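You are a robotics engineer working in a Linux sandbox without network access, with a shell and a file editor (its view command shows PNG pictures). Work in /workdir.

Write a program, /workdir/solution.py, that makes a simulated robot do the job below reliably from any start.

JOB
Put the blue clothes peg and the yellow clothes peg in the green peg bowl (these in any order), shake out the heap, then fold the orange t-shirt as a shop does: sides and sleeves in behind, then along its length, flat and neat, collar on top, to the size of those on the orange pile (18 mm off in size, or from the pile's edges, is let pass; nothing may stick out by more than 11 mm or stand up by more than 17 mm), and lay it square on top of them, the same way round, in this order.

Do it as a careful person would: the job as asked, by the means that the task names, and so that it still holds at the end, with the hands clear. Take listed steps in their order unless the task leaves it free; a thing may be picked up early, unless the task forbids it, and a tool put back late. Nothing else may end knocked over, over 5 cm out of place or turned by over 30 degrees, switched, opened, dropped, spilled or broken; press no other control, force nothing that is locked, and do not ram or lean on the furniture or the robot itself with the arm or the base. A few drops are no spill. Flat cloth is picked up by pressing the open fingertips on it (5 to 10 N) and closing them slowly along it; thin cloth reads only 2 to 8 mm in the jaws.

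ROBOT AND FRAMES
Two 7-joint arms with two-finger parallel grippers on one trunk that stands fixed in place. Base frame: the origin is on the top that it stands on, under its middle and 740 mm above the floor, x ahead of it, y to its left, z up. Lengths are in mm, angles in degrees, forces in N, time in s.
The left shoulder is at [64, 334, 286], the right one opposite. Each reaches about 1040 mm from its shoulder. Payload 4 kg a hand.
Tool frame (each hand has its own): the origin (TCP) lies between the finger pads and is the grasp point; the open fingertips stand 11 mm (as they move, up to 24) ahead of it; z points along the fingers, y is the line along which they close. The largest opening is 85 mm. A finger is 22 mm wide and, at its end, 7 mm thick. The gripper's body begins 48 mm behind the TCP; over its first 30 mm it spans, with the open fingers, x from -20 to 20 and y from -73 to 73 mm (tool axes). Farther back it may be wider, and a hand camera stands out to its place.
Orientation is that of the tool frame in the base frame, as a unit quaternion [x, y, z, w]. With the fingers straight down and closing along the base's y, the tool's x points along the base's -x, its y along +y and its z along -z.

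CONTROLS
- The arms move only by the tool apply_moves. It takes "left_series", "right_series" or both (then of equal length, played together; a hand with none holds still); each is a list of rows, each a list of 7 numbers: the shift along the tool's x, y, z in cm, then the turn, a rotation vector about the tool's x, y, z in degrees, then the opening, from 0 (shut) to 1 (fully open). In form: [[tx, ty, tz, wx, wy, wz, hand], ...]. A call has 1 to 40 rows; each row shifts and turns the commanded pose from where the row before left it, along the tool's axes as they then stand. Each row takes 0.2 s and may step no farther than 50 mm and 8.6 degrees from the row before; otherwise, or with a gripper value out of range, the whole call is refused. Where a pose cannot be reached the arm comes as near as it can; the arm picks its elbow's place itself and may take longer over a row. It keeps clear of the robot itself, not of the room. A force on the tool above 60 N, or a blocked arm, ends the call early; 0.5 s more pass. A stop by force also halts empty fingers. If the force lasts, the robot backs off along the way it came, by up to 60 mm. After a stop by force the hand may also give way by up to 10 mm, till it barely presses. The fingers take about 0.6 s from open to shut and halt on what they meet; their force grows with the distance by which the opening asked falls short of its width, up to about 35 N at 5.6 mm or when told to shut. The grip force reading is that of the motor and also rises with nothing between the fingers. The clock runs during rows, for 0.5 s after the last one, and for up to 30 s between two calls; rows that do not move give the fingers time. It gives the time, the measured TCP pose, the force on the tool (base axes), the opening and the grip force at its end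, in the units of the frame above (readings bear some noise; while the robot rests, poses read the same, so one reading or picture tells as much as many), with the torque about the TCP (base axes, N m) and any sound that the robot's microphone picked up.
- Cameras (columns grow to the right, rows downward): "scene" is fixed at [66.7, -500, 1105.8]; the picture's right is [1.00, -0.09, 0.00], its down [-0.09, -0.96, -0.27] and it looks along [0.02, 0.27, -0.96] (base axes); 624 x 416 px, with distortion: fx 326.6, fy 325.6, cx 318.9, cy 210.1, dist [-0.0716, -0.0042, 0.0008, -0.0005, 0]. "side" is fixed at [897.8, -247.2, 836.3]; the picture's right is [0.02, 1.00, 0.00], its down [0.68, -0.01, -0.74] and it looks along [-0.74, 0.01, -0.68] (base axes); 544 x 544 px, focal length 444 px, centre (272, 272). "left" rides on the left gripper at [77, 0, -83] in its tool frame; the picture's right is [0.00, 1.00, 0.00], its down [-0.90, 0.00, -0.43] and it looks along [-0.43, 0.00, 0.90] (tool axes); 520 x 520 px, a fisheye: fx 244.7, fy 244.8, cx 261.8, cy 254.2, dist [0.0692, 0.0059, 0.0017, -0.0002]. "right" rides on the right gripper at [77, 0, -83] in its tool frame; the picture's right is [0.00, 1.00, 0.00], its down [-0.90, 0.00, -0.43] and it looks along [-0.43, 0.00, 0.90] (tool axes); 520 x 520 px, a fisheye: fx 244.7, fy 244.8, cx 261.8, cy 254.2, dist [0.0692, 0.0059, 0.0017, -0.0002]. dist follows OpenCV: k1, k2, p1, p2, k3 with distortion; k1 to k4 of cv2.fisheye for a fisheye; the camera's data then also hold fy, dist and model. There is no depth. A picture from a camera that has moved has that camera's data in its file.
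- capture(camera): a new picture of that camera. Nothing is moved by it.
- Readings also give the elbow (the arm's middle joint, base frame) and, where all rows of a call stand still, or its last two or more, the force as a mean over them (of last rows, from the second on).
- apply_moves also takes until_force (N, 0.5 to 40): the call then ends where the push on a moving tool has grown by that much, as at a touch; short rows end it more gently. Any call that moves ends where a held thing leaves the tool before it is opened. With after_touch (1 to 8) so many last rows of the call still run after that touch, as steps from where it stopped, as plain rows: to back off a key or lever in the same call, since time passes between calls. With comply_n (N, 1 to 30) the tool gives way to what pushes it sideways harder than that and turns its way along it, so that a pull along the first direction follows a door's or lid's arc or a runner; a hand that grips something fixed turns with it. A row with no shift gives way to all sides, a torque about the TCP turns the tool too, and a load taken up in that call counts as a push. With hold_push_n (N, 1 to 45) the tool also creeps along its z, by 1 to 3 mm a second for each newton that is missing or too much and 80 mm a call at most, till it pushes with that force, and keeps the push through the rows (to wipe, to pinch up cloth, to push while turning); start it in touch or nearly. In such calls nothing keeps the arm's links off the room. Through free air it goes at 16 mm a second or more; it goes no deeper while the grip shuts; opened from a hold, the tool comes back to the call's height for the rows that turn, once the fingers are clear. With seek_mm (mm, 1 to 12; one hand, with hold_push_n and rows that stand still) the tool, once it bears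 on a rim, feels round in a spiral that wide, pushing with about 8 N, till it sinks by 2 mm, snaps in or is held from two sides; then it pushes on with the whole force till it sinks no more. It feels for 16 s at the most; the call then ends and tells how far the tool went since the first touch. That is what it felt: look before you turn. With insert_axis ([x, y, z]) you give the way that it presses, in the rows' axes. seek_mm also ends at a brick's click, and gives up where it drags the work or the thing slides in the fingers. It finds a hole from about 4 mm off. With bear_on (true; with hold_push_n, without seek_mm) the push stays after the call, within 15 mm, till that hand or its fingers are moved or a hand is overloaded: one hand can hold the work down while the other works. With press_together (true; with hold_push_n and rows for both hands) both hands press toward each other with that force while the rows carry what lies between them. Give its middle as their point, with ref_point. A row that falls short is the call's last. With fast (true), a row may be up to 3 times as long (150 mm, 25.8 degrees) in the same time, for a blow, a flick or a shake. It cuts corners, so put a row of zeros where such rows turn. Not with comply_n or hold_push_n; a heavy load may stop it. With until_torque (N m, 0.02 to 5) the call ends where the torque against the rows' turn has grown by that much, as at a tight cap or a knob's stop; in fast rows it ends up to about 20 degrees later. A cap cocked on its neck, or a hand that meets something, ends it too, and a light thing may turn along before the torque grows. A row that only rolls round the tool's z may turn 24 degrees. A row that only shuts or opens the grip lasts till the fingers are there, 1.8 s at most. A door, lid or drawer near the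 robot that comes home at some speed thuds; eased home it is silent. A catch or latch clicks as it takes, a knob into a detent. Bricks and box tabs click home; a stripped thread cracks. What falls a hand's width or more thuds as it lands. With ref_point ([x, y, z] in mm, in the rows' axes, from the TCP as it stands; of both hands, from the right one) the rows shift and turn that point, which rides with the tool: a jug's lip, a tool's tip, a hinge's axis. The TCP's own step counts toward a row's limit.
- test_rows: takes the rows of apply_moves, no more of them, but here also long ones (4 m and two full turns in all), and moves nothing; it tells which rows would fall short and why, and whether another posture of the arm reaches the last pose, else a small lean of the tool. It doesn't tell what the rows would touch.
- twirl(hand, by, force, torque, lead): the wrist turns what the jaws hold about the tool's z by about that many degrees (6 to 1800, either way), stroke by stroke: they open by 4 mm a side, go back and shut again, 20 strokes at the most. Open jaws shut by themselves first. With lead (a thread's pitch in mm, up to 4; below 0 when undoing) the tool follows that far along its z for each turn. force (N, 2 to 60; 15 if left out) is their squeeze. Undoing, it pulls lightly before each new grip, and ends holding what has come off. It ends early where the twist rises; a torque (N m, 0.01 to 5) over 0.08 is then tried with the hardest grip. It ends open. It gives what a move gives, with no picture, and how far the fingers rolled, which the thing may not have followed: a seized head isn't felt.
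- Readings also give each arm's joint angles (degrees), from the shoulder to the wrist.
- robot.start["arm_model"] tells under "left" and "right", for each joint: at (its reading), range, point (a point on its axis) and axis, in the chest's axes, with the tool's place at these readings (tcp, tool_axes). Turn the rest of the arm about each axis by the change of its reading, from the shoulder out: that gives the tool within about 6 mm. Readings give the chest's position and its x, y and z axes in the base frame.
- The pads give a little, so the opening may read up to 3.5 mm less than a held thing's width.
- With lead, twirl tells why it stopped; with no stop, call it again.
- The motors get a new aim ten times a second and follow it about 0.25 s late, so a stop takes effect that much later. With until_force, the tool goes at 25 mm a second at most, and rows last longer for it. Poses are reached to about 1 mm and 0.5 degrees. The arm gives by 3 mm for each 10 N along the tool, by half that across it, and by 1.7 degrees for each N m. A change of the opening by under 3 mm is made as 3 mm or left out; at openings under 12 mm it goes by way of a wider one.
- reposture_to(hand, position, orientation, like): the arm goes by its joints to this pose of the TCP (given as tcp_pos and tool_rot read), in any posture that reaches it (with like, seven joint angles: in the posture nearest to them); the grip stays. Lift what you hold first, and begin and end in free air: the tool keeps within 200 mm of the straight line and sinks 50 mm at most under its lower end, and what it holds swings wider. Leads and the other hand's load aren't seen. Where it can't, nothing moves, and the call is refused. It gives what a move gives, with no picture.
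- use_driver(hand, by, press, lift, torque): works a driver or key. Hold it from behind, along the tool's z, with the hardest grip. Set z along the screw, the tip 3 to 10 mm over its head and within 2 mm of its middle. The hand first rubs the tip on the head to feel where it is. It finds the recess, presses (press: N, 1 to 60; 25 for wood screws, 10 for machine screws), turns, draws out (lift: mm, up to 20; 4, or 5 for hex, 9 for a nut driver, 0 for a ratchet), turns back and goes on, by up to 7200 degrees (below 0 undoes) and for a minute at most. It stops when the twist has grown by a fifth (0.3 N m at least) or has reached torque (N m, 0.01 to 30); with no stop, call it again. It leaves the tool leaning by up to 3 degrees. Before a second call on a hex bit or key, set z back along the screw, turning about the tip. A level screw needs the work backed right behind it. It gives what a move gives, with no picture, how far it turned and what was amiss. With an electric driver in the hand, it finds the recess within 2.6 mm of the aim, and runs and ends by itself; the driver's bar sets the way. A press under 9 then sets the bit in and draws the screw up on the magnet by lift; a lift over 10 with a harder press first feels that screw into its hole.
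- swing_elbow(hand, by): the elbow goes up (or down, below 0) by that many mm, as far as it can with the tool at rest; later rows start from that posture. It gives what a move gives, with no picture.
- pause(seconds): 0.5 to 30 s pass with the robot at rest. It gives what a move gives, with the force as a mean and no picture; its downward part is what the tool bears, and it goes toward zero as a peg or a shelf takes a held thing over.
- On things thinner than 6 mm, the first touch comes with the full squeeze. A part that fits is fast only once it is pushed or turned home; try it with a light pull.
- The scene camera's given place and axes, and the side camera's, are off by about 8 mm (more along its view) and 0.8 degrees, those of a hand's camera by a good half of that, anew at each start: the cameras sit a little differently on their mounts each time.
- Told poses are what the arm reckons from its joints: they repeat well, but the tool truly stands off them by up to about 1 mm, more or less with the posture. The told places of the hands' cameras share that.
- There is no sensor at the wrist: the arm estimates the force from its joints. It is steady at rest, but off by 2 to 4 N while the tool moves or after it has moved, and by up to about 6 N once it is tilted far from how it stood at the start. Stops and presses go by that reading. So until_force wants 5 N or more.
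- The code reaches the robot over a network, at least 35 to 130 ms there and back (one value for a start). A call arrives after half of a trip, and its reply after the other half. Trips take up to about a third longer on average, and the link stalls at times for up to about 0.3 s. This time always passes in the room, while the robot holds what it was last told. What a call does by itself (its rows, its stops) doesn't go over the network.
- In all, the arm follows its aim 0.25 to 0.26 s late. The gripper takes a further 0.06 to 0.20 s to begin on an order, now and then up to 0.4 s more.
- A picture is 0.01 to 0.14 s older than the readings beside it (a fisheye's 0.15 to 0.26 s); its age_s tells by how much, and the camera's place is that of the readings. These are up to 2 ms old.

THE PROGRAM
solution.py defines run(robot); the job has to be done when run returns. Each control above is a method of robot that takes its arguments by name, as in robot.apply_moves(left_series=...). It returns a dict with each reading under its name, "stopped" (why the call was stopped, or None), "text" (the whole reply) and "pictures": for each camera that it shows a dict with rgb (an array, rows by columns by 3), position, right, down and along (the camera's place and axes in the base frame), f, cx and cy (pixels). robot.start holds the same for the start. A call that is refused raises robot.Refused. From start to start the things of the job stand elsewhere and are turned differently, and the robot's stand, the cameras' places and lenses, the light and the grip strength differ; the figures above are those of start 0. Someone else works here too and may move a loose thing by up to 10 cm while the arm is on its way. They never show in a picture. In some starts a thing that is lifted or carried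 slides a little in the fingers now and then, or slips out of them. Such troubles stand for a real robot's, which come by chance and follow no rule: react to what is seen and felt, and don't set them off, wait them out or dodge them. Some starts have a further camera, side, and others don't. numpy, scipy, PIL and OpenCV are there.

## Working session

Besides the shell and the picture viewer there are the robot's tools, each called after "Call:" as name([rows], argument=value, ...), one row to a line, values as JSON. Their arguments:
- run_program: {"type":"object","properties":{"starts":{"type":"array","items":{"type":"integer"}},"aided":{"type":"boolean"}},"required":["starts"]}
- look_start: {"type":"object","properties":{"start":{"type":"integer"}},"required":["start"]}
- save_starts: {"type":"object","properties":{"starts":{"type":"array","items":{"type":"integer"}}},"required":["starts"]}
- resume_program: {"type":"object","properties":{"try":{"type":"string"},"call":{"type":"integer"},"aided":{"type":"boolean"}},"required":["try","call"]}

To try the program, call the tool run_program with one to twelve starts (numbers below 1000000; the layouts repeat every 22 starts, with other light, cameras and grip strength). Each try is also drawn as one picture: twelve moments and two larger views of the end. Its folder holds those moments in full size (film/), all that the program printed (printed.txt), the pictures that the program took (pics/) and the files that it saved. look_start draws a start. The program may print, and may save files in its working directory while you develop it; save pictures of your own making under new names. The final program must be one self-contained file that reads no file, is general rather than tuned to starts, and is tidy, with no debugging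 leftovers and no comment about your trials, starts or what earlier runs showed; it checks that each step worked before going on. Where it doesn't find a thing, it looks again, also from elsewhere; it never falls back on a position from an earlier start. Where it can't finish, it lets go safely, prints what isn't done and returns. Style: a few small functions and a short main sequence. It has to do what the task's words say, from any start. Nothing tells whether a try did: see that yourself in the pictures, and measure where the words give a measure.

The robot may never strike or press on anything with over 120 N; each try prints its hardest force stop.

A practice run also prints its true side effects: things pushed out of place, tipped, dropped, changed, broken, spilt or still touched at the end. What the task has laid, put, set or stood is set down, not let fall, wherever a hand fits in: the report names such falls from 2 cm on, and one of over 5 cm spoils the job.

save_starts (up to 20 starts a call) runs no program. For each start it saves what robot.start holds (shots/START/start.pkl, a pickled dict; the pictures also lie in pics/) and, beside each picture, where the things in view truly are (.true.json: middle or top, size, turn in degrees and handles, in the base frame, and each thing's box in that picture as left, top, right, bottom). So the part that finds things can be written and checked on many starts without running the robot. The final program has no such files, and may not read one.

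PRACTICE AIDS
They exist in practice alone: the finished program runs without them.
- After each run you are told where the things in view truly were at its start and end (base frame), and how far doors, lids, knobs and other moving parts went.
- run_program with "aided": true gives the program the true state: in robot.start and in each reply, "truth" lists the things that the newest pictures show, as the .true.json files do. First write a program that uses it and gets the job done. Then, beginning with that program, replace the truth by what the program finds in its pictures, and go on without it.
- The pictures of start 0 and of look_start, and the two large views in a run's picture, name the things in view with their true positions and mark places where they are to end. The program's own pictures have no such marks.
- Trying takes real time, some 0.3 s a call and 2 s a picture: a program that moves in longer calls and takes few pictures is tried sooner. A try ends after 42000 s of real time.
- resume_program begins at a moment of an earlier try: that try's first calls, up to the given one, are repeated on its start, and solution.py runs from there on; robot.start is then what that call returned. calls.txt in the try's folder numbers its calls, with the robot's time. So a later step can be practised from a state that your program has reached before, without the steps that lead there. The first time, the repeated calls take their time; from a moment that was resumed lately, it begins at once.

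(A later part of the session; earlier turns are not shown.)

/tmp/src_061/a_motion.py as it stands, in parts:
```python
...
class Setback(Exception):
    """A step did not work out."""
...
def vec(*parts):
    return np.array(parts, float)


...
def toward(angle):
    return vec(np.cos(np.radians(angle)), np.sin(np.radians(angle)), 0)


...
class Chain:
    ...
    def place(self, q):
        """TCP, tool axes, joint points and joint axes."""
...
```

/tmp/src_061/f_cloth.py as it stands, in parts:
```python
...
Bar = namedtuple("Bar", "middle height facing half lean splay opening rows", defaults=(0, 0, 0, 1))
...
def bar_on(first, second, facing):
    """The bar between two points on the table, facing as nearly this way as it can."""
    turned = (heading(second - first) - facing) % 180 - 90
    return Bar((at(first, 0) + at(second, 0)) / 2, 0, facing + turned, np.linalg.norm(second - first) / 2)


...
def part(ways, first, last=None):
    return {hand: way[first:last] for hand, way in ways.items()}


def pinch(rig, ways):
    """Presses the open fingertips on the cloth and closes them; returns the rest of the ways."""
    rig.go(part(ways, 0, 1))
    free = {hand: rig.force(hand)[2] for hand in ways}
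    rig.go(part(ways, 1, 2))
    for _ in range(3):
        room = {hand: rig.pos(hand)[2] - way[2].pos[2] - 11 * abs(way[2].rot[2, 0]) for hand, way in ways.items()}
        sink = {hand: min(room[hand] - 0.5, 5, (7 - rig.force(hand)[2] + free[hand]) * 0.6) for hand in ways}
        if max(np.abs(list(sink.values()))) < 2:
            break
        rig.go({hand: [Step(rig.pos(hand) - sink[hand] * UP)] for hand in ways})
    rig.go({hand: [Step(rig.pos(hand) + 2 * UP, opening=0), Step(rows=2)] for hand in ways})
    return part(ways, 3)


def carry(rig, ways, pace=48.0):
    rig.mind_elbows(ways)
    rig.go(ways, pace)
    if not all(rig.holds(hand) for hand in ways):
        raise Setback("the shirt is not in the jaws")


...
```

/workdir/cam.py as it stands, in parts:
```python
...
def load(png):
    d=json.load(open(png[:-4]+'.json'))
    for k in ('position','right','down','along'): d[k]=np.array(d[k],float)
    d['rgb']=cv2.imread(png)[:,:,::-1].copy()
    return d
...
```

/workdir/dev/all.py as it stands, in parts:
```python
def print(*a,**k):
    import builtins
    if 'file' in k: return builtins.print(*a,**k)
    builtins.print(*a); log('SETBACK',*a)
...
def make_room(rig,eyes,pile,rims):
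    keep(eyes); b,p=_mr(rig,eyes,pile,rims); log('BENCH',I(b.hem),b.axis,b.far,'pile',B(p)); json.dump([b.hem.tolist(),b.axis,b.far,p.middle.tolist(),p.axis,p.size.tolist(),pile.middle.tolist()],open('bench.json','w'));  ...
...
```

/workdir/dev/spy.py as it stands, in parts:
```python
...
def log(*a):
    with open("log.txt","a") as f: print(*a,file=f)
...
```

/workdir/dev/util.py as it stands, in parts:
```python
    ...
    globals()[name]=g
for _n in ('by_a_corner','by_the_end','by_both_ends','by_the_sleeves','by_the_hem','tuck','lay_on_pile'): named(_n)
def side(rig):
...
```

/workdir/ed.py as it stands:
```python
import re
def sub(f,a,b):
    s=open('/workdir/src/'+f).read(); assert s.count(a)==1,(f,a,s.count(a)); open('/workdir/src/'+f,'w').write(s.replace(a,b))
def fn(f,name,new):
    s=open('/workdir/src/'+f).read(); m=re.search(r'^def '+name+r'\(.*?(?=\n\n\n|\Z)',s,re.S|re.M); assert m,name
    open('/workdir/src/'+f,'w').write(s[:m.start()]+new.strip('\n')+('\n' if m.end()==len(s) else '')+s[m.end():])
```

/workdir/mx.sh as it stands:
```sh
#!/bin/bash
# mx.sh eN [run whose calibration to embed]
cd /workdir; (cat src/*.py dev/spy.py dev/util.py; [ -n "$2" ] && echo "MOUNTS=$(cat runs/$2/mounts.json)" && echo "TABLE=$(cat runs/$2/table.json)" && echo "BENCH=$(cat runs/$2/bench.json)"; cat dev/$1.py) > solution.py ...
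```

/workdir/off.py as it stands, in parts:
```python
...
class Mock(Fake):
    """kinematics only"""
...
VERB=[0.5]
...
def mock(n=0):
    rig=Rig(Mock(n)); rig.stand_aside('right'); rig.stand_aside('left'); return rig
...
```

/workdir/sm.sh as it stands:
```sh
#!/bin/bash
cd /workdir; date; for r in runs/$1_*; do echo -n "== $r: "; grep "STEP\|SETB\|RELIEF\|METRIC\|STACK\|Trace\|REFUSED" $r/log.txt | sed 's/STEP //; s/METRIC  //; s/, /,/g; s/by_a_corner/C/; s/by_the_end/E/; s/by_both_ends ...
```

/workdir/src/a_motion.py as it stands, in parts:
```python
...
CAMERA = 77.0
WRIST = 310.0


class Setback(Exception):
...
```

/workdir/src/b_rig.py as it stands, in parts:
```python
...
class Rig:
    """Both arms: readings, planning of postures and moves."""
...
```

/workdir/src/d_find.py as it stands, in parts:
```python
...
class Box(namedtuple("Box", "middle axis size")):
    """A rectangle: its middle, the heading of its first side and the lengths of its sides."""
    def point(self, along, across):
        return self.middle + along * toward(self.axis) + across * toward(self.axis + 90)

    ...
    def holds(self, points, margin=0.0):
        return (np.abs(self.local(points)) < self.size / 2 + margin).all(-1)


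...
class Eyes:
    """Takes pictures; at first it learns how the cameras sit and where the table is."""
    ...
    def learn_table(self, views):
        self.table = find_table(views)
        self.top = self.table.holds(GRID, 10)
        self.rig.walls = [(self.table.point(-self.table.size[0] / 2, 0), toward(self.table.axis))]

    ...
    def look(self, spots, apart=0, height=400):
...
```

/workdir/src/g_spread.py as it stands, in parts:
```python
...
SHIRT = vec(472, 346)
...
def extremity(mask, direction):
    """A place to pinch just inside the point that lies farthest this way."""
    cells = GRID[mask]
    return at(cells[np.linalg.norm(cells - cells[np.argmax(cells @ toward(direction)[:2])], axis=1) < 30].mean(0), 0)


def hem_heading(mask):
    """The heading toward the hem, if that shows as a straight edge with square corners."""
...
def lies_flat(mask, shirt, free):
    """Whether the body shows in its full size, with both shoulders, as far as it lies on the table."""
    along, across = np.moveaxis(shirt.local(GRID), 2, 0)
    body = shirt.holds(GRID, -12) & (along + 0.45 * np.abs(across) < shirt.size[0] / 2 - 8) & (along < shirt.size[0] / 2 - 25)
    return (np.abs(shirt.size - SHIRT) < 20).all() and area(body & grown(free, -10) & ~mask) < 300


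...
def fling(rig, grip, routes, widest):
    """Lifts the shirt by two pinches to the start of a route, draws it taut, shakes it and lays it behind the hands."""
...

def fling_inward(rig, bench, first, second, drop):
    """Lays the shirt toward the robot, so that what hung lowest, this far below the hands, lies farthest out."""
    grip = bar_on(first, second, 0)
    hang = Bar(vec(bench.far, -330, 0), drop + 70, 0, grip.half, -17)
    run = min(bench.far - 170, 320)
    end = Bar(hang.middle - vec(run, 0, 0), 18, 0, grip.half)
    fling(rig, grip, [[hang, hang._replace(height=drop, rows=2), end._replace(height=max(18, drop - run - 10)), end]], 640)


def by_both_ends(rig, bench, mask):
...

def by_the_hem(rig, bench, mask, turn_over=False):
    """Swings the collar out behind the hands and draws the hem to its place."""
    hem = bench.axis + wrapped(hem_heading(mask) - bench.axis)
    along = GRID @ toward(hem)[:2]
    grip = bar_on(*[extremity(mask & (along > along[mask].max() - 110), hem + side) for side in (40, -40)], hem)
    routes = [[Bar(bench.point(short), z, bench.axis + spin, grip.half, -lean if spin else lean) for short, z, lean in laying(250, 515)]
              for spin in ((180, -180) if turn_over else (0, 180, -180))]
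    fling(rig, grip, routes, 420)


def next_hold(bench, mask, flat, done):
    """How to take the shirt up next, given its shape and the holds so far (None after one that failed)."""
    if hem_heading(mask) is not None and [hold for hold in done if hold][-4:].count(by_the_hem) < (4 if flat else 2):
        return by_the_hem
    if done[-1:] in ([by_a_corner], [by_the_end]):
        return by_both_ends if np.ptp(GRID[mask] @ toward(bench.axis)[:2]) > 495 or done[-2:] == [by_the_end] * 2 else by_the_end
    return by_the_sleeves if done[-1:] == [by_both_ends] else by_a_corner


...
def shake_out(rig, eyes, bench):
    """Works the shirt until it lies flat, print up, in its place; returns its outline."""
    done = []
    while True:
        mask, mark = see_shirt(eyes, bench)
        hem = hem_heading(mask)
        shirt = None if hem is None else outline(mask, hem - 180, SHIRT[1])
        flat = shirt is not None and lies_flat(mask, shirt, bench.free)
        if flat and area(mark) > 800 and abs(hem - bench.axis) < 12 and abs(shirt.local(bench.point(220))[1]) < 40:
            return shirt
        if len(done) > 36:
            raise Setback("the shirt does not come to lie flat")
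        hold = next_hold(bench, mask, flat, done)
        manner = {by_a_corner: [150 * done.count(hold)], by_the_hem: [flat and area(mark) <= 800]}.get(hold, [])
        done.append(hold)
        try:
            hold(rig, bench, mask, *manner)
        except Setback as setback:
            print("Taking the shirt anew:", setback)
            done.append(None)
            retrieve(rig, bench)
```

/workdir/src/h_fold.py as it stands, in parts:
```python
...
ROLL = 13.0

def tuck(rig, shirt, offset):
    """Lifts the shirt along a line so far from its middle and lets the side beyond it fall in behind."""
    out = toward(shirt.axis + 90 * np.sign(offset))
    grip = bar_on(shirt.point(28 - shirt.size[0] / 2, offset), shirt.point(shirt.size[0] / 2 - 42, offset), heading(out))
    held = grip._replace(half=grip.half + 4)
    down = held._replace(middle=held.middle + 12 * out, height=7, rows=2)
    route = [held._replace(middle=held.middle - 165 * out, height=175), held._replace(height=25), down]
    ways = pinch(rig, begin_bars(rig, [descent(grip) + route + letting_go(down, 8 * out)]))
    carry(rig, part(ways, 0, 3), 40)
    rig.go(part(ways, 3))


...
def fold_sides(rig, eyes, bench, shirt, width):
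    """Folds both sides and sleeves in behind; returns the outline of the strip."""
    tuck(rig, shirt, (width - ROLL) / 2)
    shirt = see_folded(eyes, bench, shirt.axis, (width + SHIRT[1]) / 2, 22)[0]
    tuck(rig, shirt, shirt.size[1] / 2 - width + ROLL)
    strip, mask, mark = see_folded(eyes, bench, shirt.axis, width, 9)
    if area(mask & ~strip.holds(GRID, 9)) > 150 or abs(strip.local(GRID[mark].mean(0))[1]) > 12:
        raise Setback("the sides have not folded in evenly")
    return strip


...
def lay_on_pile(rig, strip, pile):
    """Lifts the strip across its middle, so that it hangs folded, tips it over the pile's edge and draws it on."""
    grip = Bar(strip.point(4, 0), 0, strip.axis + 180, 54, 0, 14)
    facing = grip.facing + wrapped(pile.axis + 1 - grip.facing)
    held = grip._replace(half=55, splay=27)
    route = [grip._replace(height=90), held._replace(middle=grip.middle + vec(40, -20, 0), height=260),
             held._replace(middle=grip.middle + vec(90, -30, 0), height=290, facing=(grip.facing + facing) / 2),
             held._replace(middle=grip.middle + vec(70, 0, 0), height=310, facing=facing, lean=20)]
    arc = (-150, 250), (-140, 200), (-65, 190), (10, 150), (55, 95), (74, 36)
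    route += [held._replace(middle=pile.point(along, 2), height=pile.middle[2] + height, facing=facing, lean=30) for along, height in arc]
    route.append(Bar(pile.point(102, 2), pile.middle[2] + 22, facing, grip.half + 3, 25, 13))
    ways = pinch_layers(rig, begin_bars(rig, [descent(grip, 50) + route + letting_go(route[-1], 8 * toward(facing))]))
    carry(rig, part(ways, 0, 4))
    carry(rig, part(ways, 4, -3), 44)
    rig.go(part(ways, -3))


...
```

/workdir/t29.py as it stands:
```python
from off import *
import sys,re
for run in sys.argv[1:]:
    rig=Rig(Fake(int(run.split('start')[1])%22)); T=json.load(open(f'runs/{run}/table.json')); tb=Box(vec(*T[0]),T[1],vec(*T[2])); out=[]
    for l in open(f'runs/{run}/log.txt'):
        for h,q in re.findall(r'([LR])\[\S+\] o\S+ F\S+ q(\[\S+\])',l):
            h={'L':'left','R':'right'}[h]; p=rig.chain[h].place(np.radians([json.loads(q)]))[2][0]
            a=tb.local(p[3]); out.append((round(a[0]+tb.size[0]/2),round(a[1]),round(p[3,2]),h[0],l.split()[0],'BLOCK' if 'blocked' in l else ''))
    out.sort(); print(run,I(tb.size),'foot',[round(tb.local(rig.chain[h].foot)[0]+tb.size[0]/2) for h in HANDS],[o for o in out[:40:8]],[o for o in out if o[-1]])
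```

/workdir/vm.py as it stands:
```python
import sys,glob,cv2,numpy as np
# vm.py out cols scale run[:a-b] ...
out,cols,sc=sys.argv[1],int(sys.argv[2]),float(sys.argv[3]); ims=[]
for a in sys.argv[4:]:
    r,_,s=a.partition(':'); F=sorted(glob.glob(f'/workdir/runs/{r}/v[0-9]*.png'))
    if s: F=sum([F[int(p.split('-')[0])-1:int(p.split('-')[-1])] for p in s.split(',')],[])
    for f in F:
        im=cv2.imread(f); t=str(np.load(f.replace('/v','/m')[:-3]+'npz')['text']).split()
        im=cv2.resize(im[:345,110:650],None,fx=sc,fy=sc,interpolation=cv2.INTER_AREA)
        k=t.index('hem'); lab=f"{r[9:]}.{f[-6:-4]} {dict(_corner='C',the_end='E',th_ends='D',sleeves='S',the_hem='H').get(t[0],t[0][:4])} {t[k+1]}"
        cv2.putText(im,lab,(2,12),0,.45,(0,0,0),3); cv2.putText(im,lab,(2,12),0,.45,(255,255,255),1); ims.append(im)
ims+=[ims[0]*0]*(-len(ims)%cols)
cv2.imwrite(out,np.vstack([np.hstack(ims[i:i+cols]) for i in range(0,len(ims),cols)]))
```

View /workdir/pics/t.png

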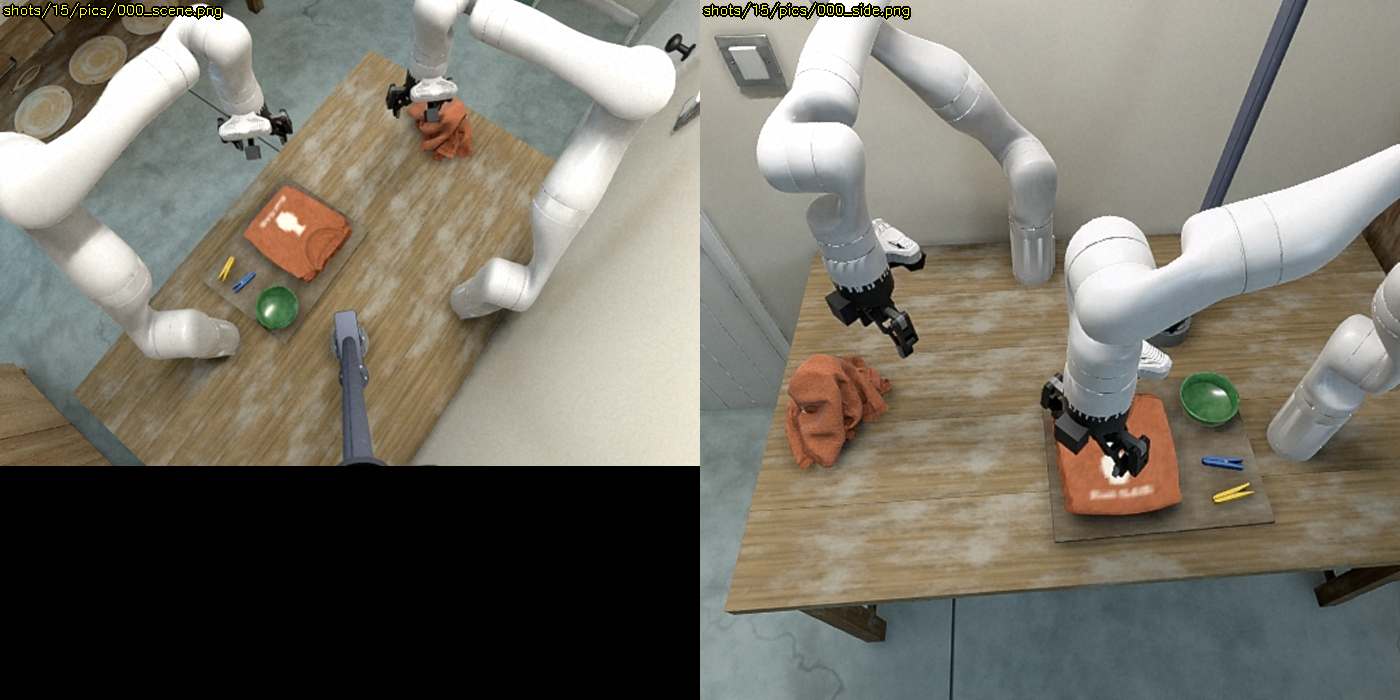

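```bash
cd /workdir && cp runs/061_start20/table.json runs/075_start20/ 2>/dev/null; ./py t29.py 078_start37 078_start36 078_start28 078_start26 075_start20 $(ls runs/*_start15/table.json | cut -d/ -f2); grep "SETB\|STEP" runs/061_start15/log.txt | tr '\n' ' ' | sed 's/STEP //g' | cut -c1-900; grep -l "blocked" runs/0[5-7]*/log.txt
```

```text
078_start37 [813, 1221] foot [586, 113] [(65, -36, 702, 'r', '738', 'BLOCK'), (92, -309, 631, 'r', '621', ''), (95, -333, 613, 'r', '712', ''), (96, 77, 680, 'r', '131', ''), (98, 78, 680, 'r', '128', '')] [(65, -36, 702, 'r', '738', 'BLOCK'), (72, -39, 703, 'r', '737', 'BLOCK'), (81, -295, 640, 'r', '719', 'BLOCK'), (93, -291, 643, 'r', '722', 'BLOCK'), (549, 139, 621, 'l', '719', 'BLOCK'), (552, 182, 650, 'l', '720', 'BLOCK')]
078_start36 [624, 1240] foot [281, 281] [(89, 469, 658, 'l', '409', ''), (141, 13, 648, 'r', '204', ''), (145, -112, 682, 'r', '99', ''), (151, -116, 685, 'r', '647', ''), (178, -74, 687, 'r', '142', '')] []
078_start28 [772, 1240] foot [281, 281] [(146, -109, 682, 'r', '115', ''), (221, -156, 702, 'r', '7', ''), (236, -146, 704, 'r', '119', ''), (237, -151, 704, 'r', '101', ''), (244, -148, 705, 'r', '259', '')] []
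078_start26 [774, 1190] foot [281, 281] [(128, -75, 666, 'r', '398', ''), (137, -7, 645, 'r', '340', ''), (214, -217, 699, 'r', '74', ''), (224, -190, 703, 'r', '10', ''), (237, -177, 704, 'r', '105', '')] []
075_start20 [724, 1340] foot [281, 281] [(216, 662, 689, 'l', '10', 'BLOCK'), (454, 334, 595, 'l', '7', '')] [(216, 662, 689, 'l', '10', 'BLOCK'), (426, 72, 642, 'r', '10', 'BLOCK')]
take_peg SETBACK Taking the peg anew: the left arm finds no way take_peg SETBACK Taking the peg anew: the left arm finds no way take_peg SETBACK Taking the peg anew: the left arm finds no way take_peg SETBACK Taking the peg anew: the left arm finds no way take_peg SETBACK Taking the peg anew: the left arm finds no way take_peg SETBACK Taking the peg anew: the left arm finds no way take_peg take_peg SETBACK Not done: the pegs are not in the bowl and the shirt is not folded neatly on the pile (a peg does not get into the bowl). 
runs/057_start17/log.txt
runs/075_start20/log.txt
runs/078_start37/log.txtls: cannot access 'runs/*_start15/table.json': No such file or directory
```

```bash
cd /workdir && cat > seq.py <<'E'
import sys,glob,re
for r in sorted(sum([glob.glob(f'/workdir/runs/{a}*') for a in sys.argv[1:]],[])):
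    o=[]; 
    try: L=open(r+'/log.txt').read().split('\n')
    except: continue
    for l in L:
        if l.startswith('STEP'):
            k={'by_a_corner':' C','by_the_end':'E','by_both_ends':'D','by_the_sleeves':'S','by_the_hem':'H','by_the_shoulders':'U','tuck':'t','lay_on_pile':'L','nudge':'n','pat':'p','clear_pile':'X'}.get(l[5:]); 
            if k:o.append(k)
        if l.startswith('SETB'): o.append('!')
        m=re.match(r'SHIRT (\S+) .*\[(\d+), (\d+)\] print (\d+)',l)
        if m and o and o[-1]=='H': o.append('(none)' if m[1]=='None' else f"({m[2]},{m[3]}{'+' if int(m[4])>800 else '-'})")
    if o: print(r[14:].replace('start',''),''.join(o))
E
python3 seq.py 05[4-9] 06 07 | cut -c1-260
```

```text
061_13  CDSH(474,354+)ttL!
061_14  CEEDSH(466,319-)H(462,334+)t!X CEDS CEEDSH(475,324+)ttLpp
061_15 !!!!!!!
061_18  CDSH(480,351+)ttLpp
061_20  CDSH(478,353+)ttL!
061_23 ! CEEDSH(476,349+)ttL
066_22  CEEDS! CEDSH(475,346-)H! CDS CDS CEDSH!
066_24  CDSH(477,348+)ttL!X CDH(444,342+)H(458,348+)ttLpp!X CDH(469,352+)ttL!X CEEDSH(469,354+)ttLp
066_27 !
066_29  CDSH(472,352+)ttL!X CEEDSH(475,346+)ttLpp
066_30  CDSH(473,350+)ttLp!X CEEDSH(473,348-)H(455,348+)ttLpp
066_37 !!!!!!!!!!!
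078_25  CDSH(469,352+)ttLnpp
078_26 ! CDSH(475,352+)ttLnp!X CEEDS CEEDSH!H! CEEDSH(480,351+)ttL
078_28 ! CDSH!H! CDSH(464,348-)H(460,346+)ttLnpn
078_31  CDSH(478,351+)ttLnnpn
078_36  CEEDS CEDS CEEDH(455,325-)H(454,325+) CEEDH(435,322+)H(432,325-) CEEDS C! CEEDS CEDS!
078_37  CDSH(457,349-)H(426,348+) CDSH(451,350+)H(444,351-) CEEDS CEDS! CDS! CDSH(none) CDS CDS CD!!
```

```bash
cd /workdir && python3 - <<'E'
from ed import *
sub('d_find.py','self.table.point(-self.table.size[0] / 2, 0)','self.table.point(ELBOW - self.table.size[0] / 2, 0)')
sub('a_motion.py','WRIST = 310.0\n','WRIST = 310.0\nELBOW = 38.0\n')
fn('g_spread.py','fling_inward','''
def fling_inward(rig, bench, first, second, drop):
    """Lays the shirt toward the robot, so that what hung lowest, this far below the hands, lies farthest out."""
    grip, run = bar_on(first, second, 0), min(bench.far - 170, 320)
    stages = (0, drop + 70, -17, 1), (0, drop, -17, 2), (run, max(18, drop - run - 10), 0, 1), (run, 18, 0, 1)
    routes = [[Bar(vec(bench.far - drawn, -330, 0), z, spin, grip.half, -lean if spin else lean, rows=rows) for drawn, z, lean, rows in stages]
              for spin in (0, 180 * np.sign(grip.facing))]
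    fling(rig, grip, routes, 640)
''')
sub('g_spread.py','''def by_the_hem(''','''def by_the_shoulders(rig, bench, mask):
    collar = hem_heading(mask) + 180
    fling_inward(rig, bench, extremity(mask, collar + 50), extremity(mask, collar - 50), 430)


def by_the_hem(''')
sub('g_spread.py','''    if hem_heading(mask) is not None and [hold for hold in done if hold][-4:].count(by_the_hem) < (4 if flat else 2):
        return by_the_hem
''','''    recent = [hold for hold in done if hold][-5:]
    if hem_heading(mask) is not None:
        if recent[-1:] != [by_the_hem] or flat and done[-1] and recent.count(by_the_hem) < 4:
            return by_the_hem
        if recent.count(by_the_shoulders) < 2:
            return by_the_shoulders
''')
sub('g_spread.py','(np.abs(shirt.size - SHIRT) < 20).all()','(np.abs(shirt.size - SHIRT) < (30, 20)).all()')
sub('g_spread.py','len(done) > 36','len(done) > 48')
sub('h_fold.py','half=grip.half + 4)','half=grip.half + 4 + slack / 2)')
sub('h_fold.py','def tuck(rig, shirt, offset):','def tuck(rig, shirt, offset, slack):')
sub('h_fold.py','so far from its middle and lets','so far from its middle, takes up its slack and lets')
sub('h_fold.py','tuck(rig, shirt, (width - ROLL) / 2)','slack = max(SHIRT[0] - shirt.size[0], 0)\n    tuck(rig, shirt, (width - ROLL) / 2, slack)')
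sub('h_fold.py','- width + ROLL)','- width + ROLL, slack / 2)')
sub('h_fold.py','strip.point(4, 0)','strip.point(strip.size[0] / 2 - pile.size[0] - 11, 0)')
s=open('dev/util.py').read().replace("'by_the_hem','tuck'","'by_the_hem','by_the_shoulders','tuck'"); open('dev/util.py','w').write(s)
s=open('sm.sh').read().replace('s/by_the_hem/H/;','s/by_the_hem/H/; s/by_the_shoulders/U/;'); open('sm.sh','w').write(s)
s=open('vm.py').read().replace("the_hem='H'","the_hem='H',oulders='U'"); open('vm.py','w').write(s)
E
cat > t30.py <<'E'
exec(open('/workdir/off.py').read())
import sys
VERB[0]=float(os.environ.get('V',-99))
def setup(run):
    n=int(run.split('start')[1]); rig=mock(n%22); T=json.load(open(f'runs/{run}/table.json')); b=json.load(open(f'runs/{run}/bench.json'))
    e=Eyes.__new__(Eyes); e.rig=rig; globals()['find_table']=lambda v:Box(vec(*T[0]),T[1],vec(*T[2])); e.learn_table(0); e.snap=lambda c:None
    pile=Box(vec(*b[3]),b[4],vec(*b[5])); globals()['slide_board']=lambda *a:pile
    bench,_=make_room(rig,e,pile._replace(middle=vec(*b[6])),0); return rig,e,bench,pile
_bv=Rig.begin
ROOMS=[]
def bv(self,plans):
    ROOMS.append(min(p.room for p in plans.values())); return _bv(self,plans)
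Rig.begin=bv
K=dict(C=by_a_corner,E=by_the_end,D=by_both_ends,S=by_the_sleeves,H=by_the_hem,U=by_the_shoulders,T=lambda *a:by_the_hem(*a,True))
for a in sys.argv[1:]:
    run,_,s=a.partition(':'); rig,e,bench,pile=setup(run); print('==',run,end=' ')
    for item in s.split(','):
        mask=np.load(f'runs/{run}/m{int(item[1:]):02d}.npz')['mask']
        try:
            e.look({"left": bench.point(150), "right": bench.point(520)}); ROOMS.clear(); K[item[0]](rig,bench,mask); print(item,'%.2f'%min(ROOMS),end='; ')
        except Setback as x: print(item,'FAIL %.2f'%ROOMS[-1],end='; ')
    print()
E
./py t30.py 078_start26:U18 078_start28:U4,U10,T10 078_start36:U15,U16,U21,U22,T15 &
./py t30.py 078_start37:C1,D2,S3,H4,T5,U5,U6,D7,S8,H9,U10,U11,E12,E13,D14,S15,C16,E17,D18,S19,C20,D21,S22,D24,S25,H26,D28,S29,D31,S32,D34; wait
```

```text
== 078_start26 U18 0.67; 
== 078_start28 U4 0.61; U10 0.71; T10 0.42; 
== 078_start36 U15 FAIL -0.15; U16 FAIL -0.15; U21 0.33; U22 0.75; T15 0.42; 
== 078_start37 C1 1.00; D2 0.71; S3 0.72; H4 0.21; T5 0.21; U5 FAIL -1.68; U6 FAIL -1.88; D7 0.74; S8 0.89; H9 0.13; U10 FAIL -1.46; U11 FAIL -1.72; E12 0.41; E13 0.41; D14 1.00; S15 0.54; C16 0.99; E17 1.00; D18 0.66; S19 FAIL -15.18; C20 0.41; D21 0.67; S22 FAIL -11.59; D24 0.71; S25 1.00; H26 0.15; D28 0.68; S29 0.75; D31 0.71; S32 0.75; D34 0.67; 
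```

```bash
cd /workdir && cat >> t30.py <<'E'
E
sed -i 's/^K=dict/_pair=Rig.pair\ndef pv(self,c):\n    P=_pair(self,c)\n    if os.environ.get("P") and len(c["left"][0])>3:\n        h=min(P,key=lambda h:P[h].room); why(self,h,P[h],P[OTHER[h]].track)\n    return P\nRig.pair=pv\nK=dict/' t30.py; P=1 ./py t30.py 078_start37:U10,H4,S19 | cut -c1-150
```

```text
== 078_start37    right room -1.46 at leg 1.75 miss 0 alone 0.84 q[-30, 62, -41, 66, 39, 65, -23] p[657, -468, 47] z[0, 0, -100]
   left room -24.75 at leg 2.38 miss 495 alone -0.10 q[51, 80, 129, 2, -101, 61, -69] p[647, -463, 25] z[47, -18, -86]
   left room -10.05 at leg 11.88 miss 201 alone -0.09 q[67, 82, -13, 11, -175, -58, -157] p[348, -517, 43] z[7, -50, -86]
   left room -24.75 at leg 2.38 miss 495 alone -0.10 q[51, 80, 129, 2, -101, 61, -69] p[647, -463, 25] z[47, -18, -86]
U10 FAIL -1.46;    right room -1.02 at leg 8.75 miss 0 alone 0.58 q[-7, 34, -43, 39, -110, -109, 158] p[619, -454, 533] z[20, -64, -74]
   left room -22.50 at leg 2.38 miss 450 alone -0.10 q[41, 83, 119, 2, 49, -56, -148] p[638, -453, 25] z[11, -49, -86]
   left room -3.45 at leg 13.00 miss 69 alone -0.10 q[58, 78, 76, 42, -74, 71, -175] p[673, -157, 68] z[29, -14, -95]
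   left room -22.55 at leg 2.75 miss 451 alone -0.10 q[42, 82, 123, 2, -136, 56, 33] p[638, -453, 22] z[11, -49, -86]
   right room 0.21 at leg 5.75 miss 0 alone 0.21 q[-46, 10, -44, 80, 14, 84, 51] p[461, -432, 410] z[14, -13, -98]
   left room -22.50 at leg 2.38 miss 450 alone -0.10 q[41, 83, 119, 2, 49, -56, -148] p[638, -453, 25] z[11, -49, -86]
H4 0.21;    left room -15.18 at leg 1.00 miss 304 alone -0.75 q[29, 94, 53, 2, -83, 92, -117] p[577, -319, 90] z[-27, -42, -86]
   left room -25.19 at leg 1.12 miss 504 alone -1.73 q[49, 96, 61, 2, -80, 82, -153] p[349, -588, 82] z[-27, -42, -86]
   left room -16.82 at leg 6.88 miss 336 alone 0.29 q[61, 75, 165, 6, 77, -29, 126] p[699, -488, 439] z[84, -54, -6]
   left room -25.19 at leg 1.12 miss 504 alone -1.73 q[49, 96, 61, 2, -80, 82, -153] p[349, -588, 82] z[-27, -42, -86]
S19 FAIL -15.18; 
```

```bash
cd /workdir && cat > t31.py <<'E'
import sys; A=sys.argv[1:]; sys.argv=sys.argv[:1]
exec(open('/workdir/t30.py').read())
EL=[]
_put=Mock.put
def put(s,h,q):
    _put(s,h,q)
    if W: EL.append((s.rig.chain[h].place(q)[2][0,3]-W[0][0])@W[0][1]+ELBOW)
Mock.put=put; W=[]
def t(name,f,*a):
    ROOMS.clear(); EL.clear()
    try: f(*a); print(name,'%.2f/%d'%(min(ROOMS,default=9),min(EL[1:],default=0)),end='; ')
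    except Setback as x: print(name,'FAIL',ROOMS[-1:],x,end='; ')
for run in A:
    rig,e,bench,pile=setup(run); W[:]=rig.walls; print('==',run)
    see=lambda:e.look({"left": bench.point(150), "right": bench.point(520)})
    t('round',e.look_round); t('aside',rig.stand_aside,'right'); t('see',see); t('round',e.look_round)
    for d,k in ((0,0),(-3,15),(3,-15)):
        flat=Box(bench.point(205)+k*toward(bench.axis+90),bench.axis+180+d,vec(455,348))
        t('see',see); t('tuck',tuck,rig,flat,95,17); t('see',see); t('tuck',tuck,rig,flat._replace(size=vec(485,348)),-95,8); t('see',see)
        t('pile',e.look_at,pile.middle); t('lay',lay_on_pile,rig,flat._replace(size=vec(490,203)),pile); t('pile',e.look_at,pile.middle); print()
E
./py t31.py 078_start37 & ./py t31.py 078_start36; wait
```

```text
== 078_start36
round 0.96/220; aside 9.00/0; see 1.00/290; round 0.96/219; see 1.00/296; tuck 0.96/372; see 1.00/249; tuck 0.11/248; see 1.00/247; pile 1.00/247; lay 0.14/357; pile 1.00/242; 
see 1.00/247; tuck 1.00/349; see 1.00/248; tuck 0.05/258; see 1.00/247; pile 1.00/247; lay 0.14/351; pile 1.00/247; 
see 1.00/247; tuck 0.97/351; see 1.00/248; tuck 0.19/262; see 1.00/250; pile 1.00/247; lay 0.14/364; pile 1.00/243; 
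== 078_start37
round 0.96/237; aside 9.00/0; see 1.00/260; round 0.96/241; see 1.00/619; tuck 1.00/308; see 0.88/160; tuck 0.68/283; see 0.88/195; pile 0.57/119; lay 0.14/275; pile 0.57/119; 
see 0.88/195; tuck 0.95/354; see 0.88/192; tuck 0.87/172; see 0.88/202; pile 0.57/119; lay 0.14/281; pile 0.57/119; 
see 0.88/195; tuck 1.00/364; see 0.88/195; tuck 0.61/284; see 0.88/195; pile 0.57/119; lay 0.14/284; pile 0.57/119; 
```

```bash
cd /workdir && python3 - <<'E'
from ed import *
sub('f_cloth.py','''def pinch(rig, ways):''','''def check_hold(rig, hands):
    if not all(rig.holds(hand) for hand in hands):
        raise Setback("the shirt is not in the jaws")


def pinch(rig, ways):''')
sub('f_cloth.py','''    return part(ways, 3)''','''    check_hold(rig, ways)
    return part(ways, 3)''')
sub('f_cloth.py','''    if not all(rig.holds(hand) for hand in ways):
        raise Setback("the shirt is not in the jaws")''','''    check_hold(rig, ways)''')
E
./py t30.py 078_start26:U18,C1,D2,S3,H4 && ./mx.sh all
```

```text
== 078_start26 U18 0.67; C1 0.70; D2 0.67; S3 0.84; H4 0.35; 
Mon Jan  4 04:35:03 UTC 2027
```

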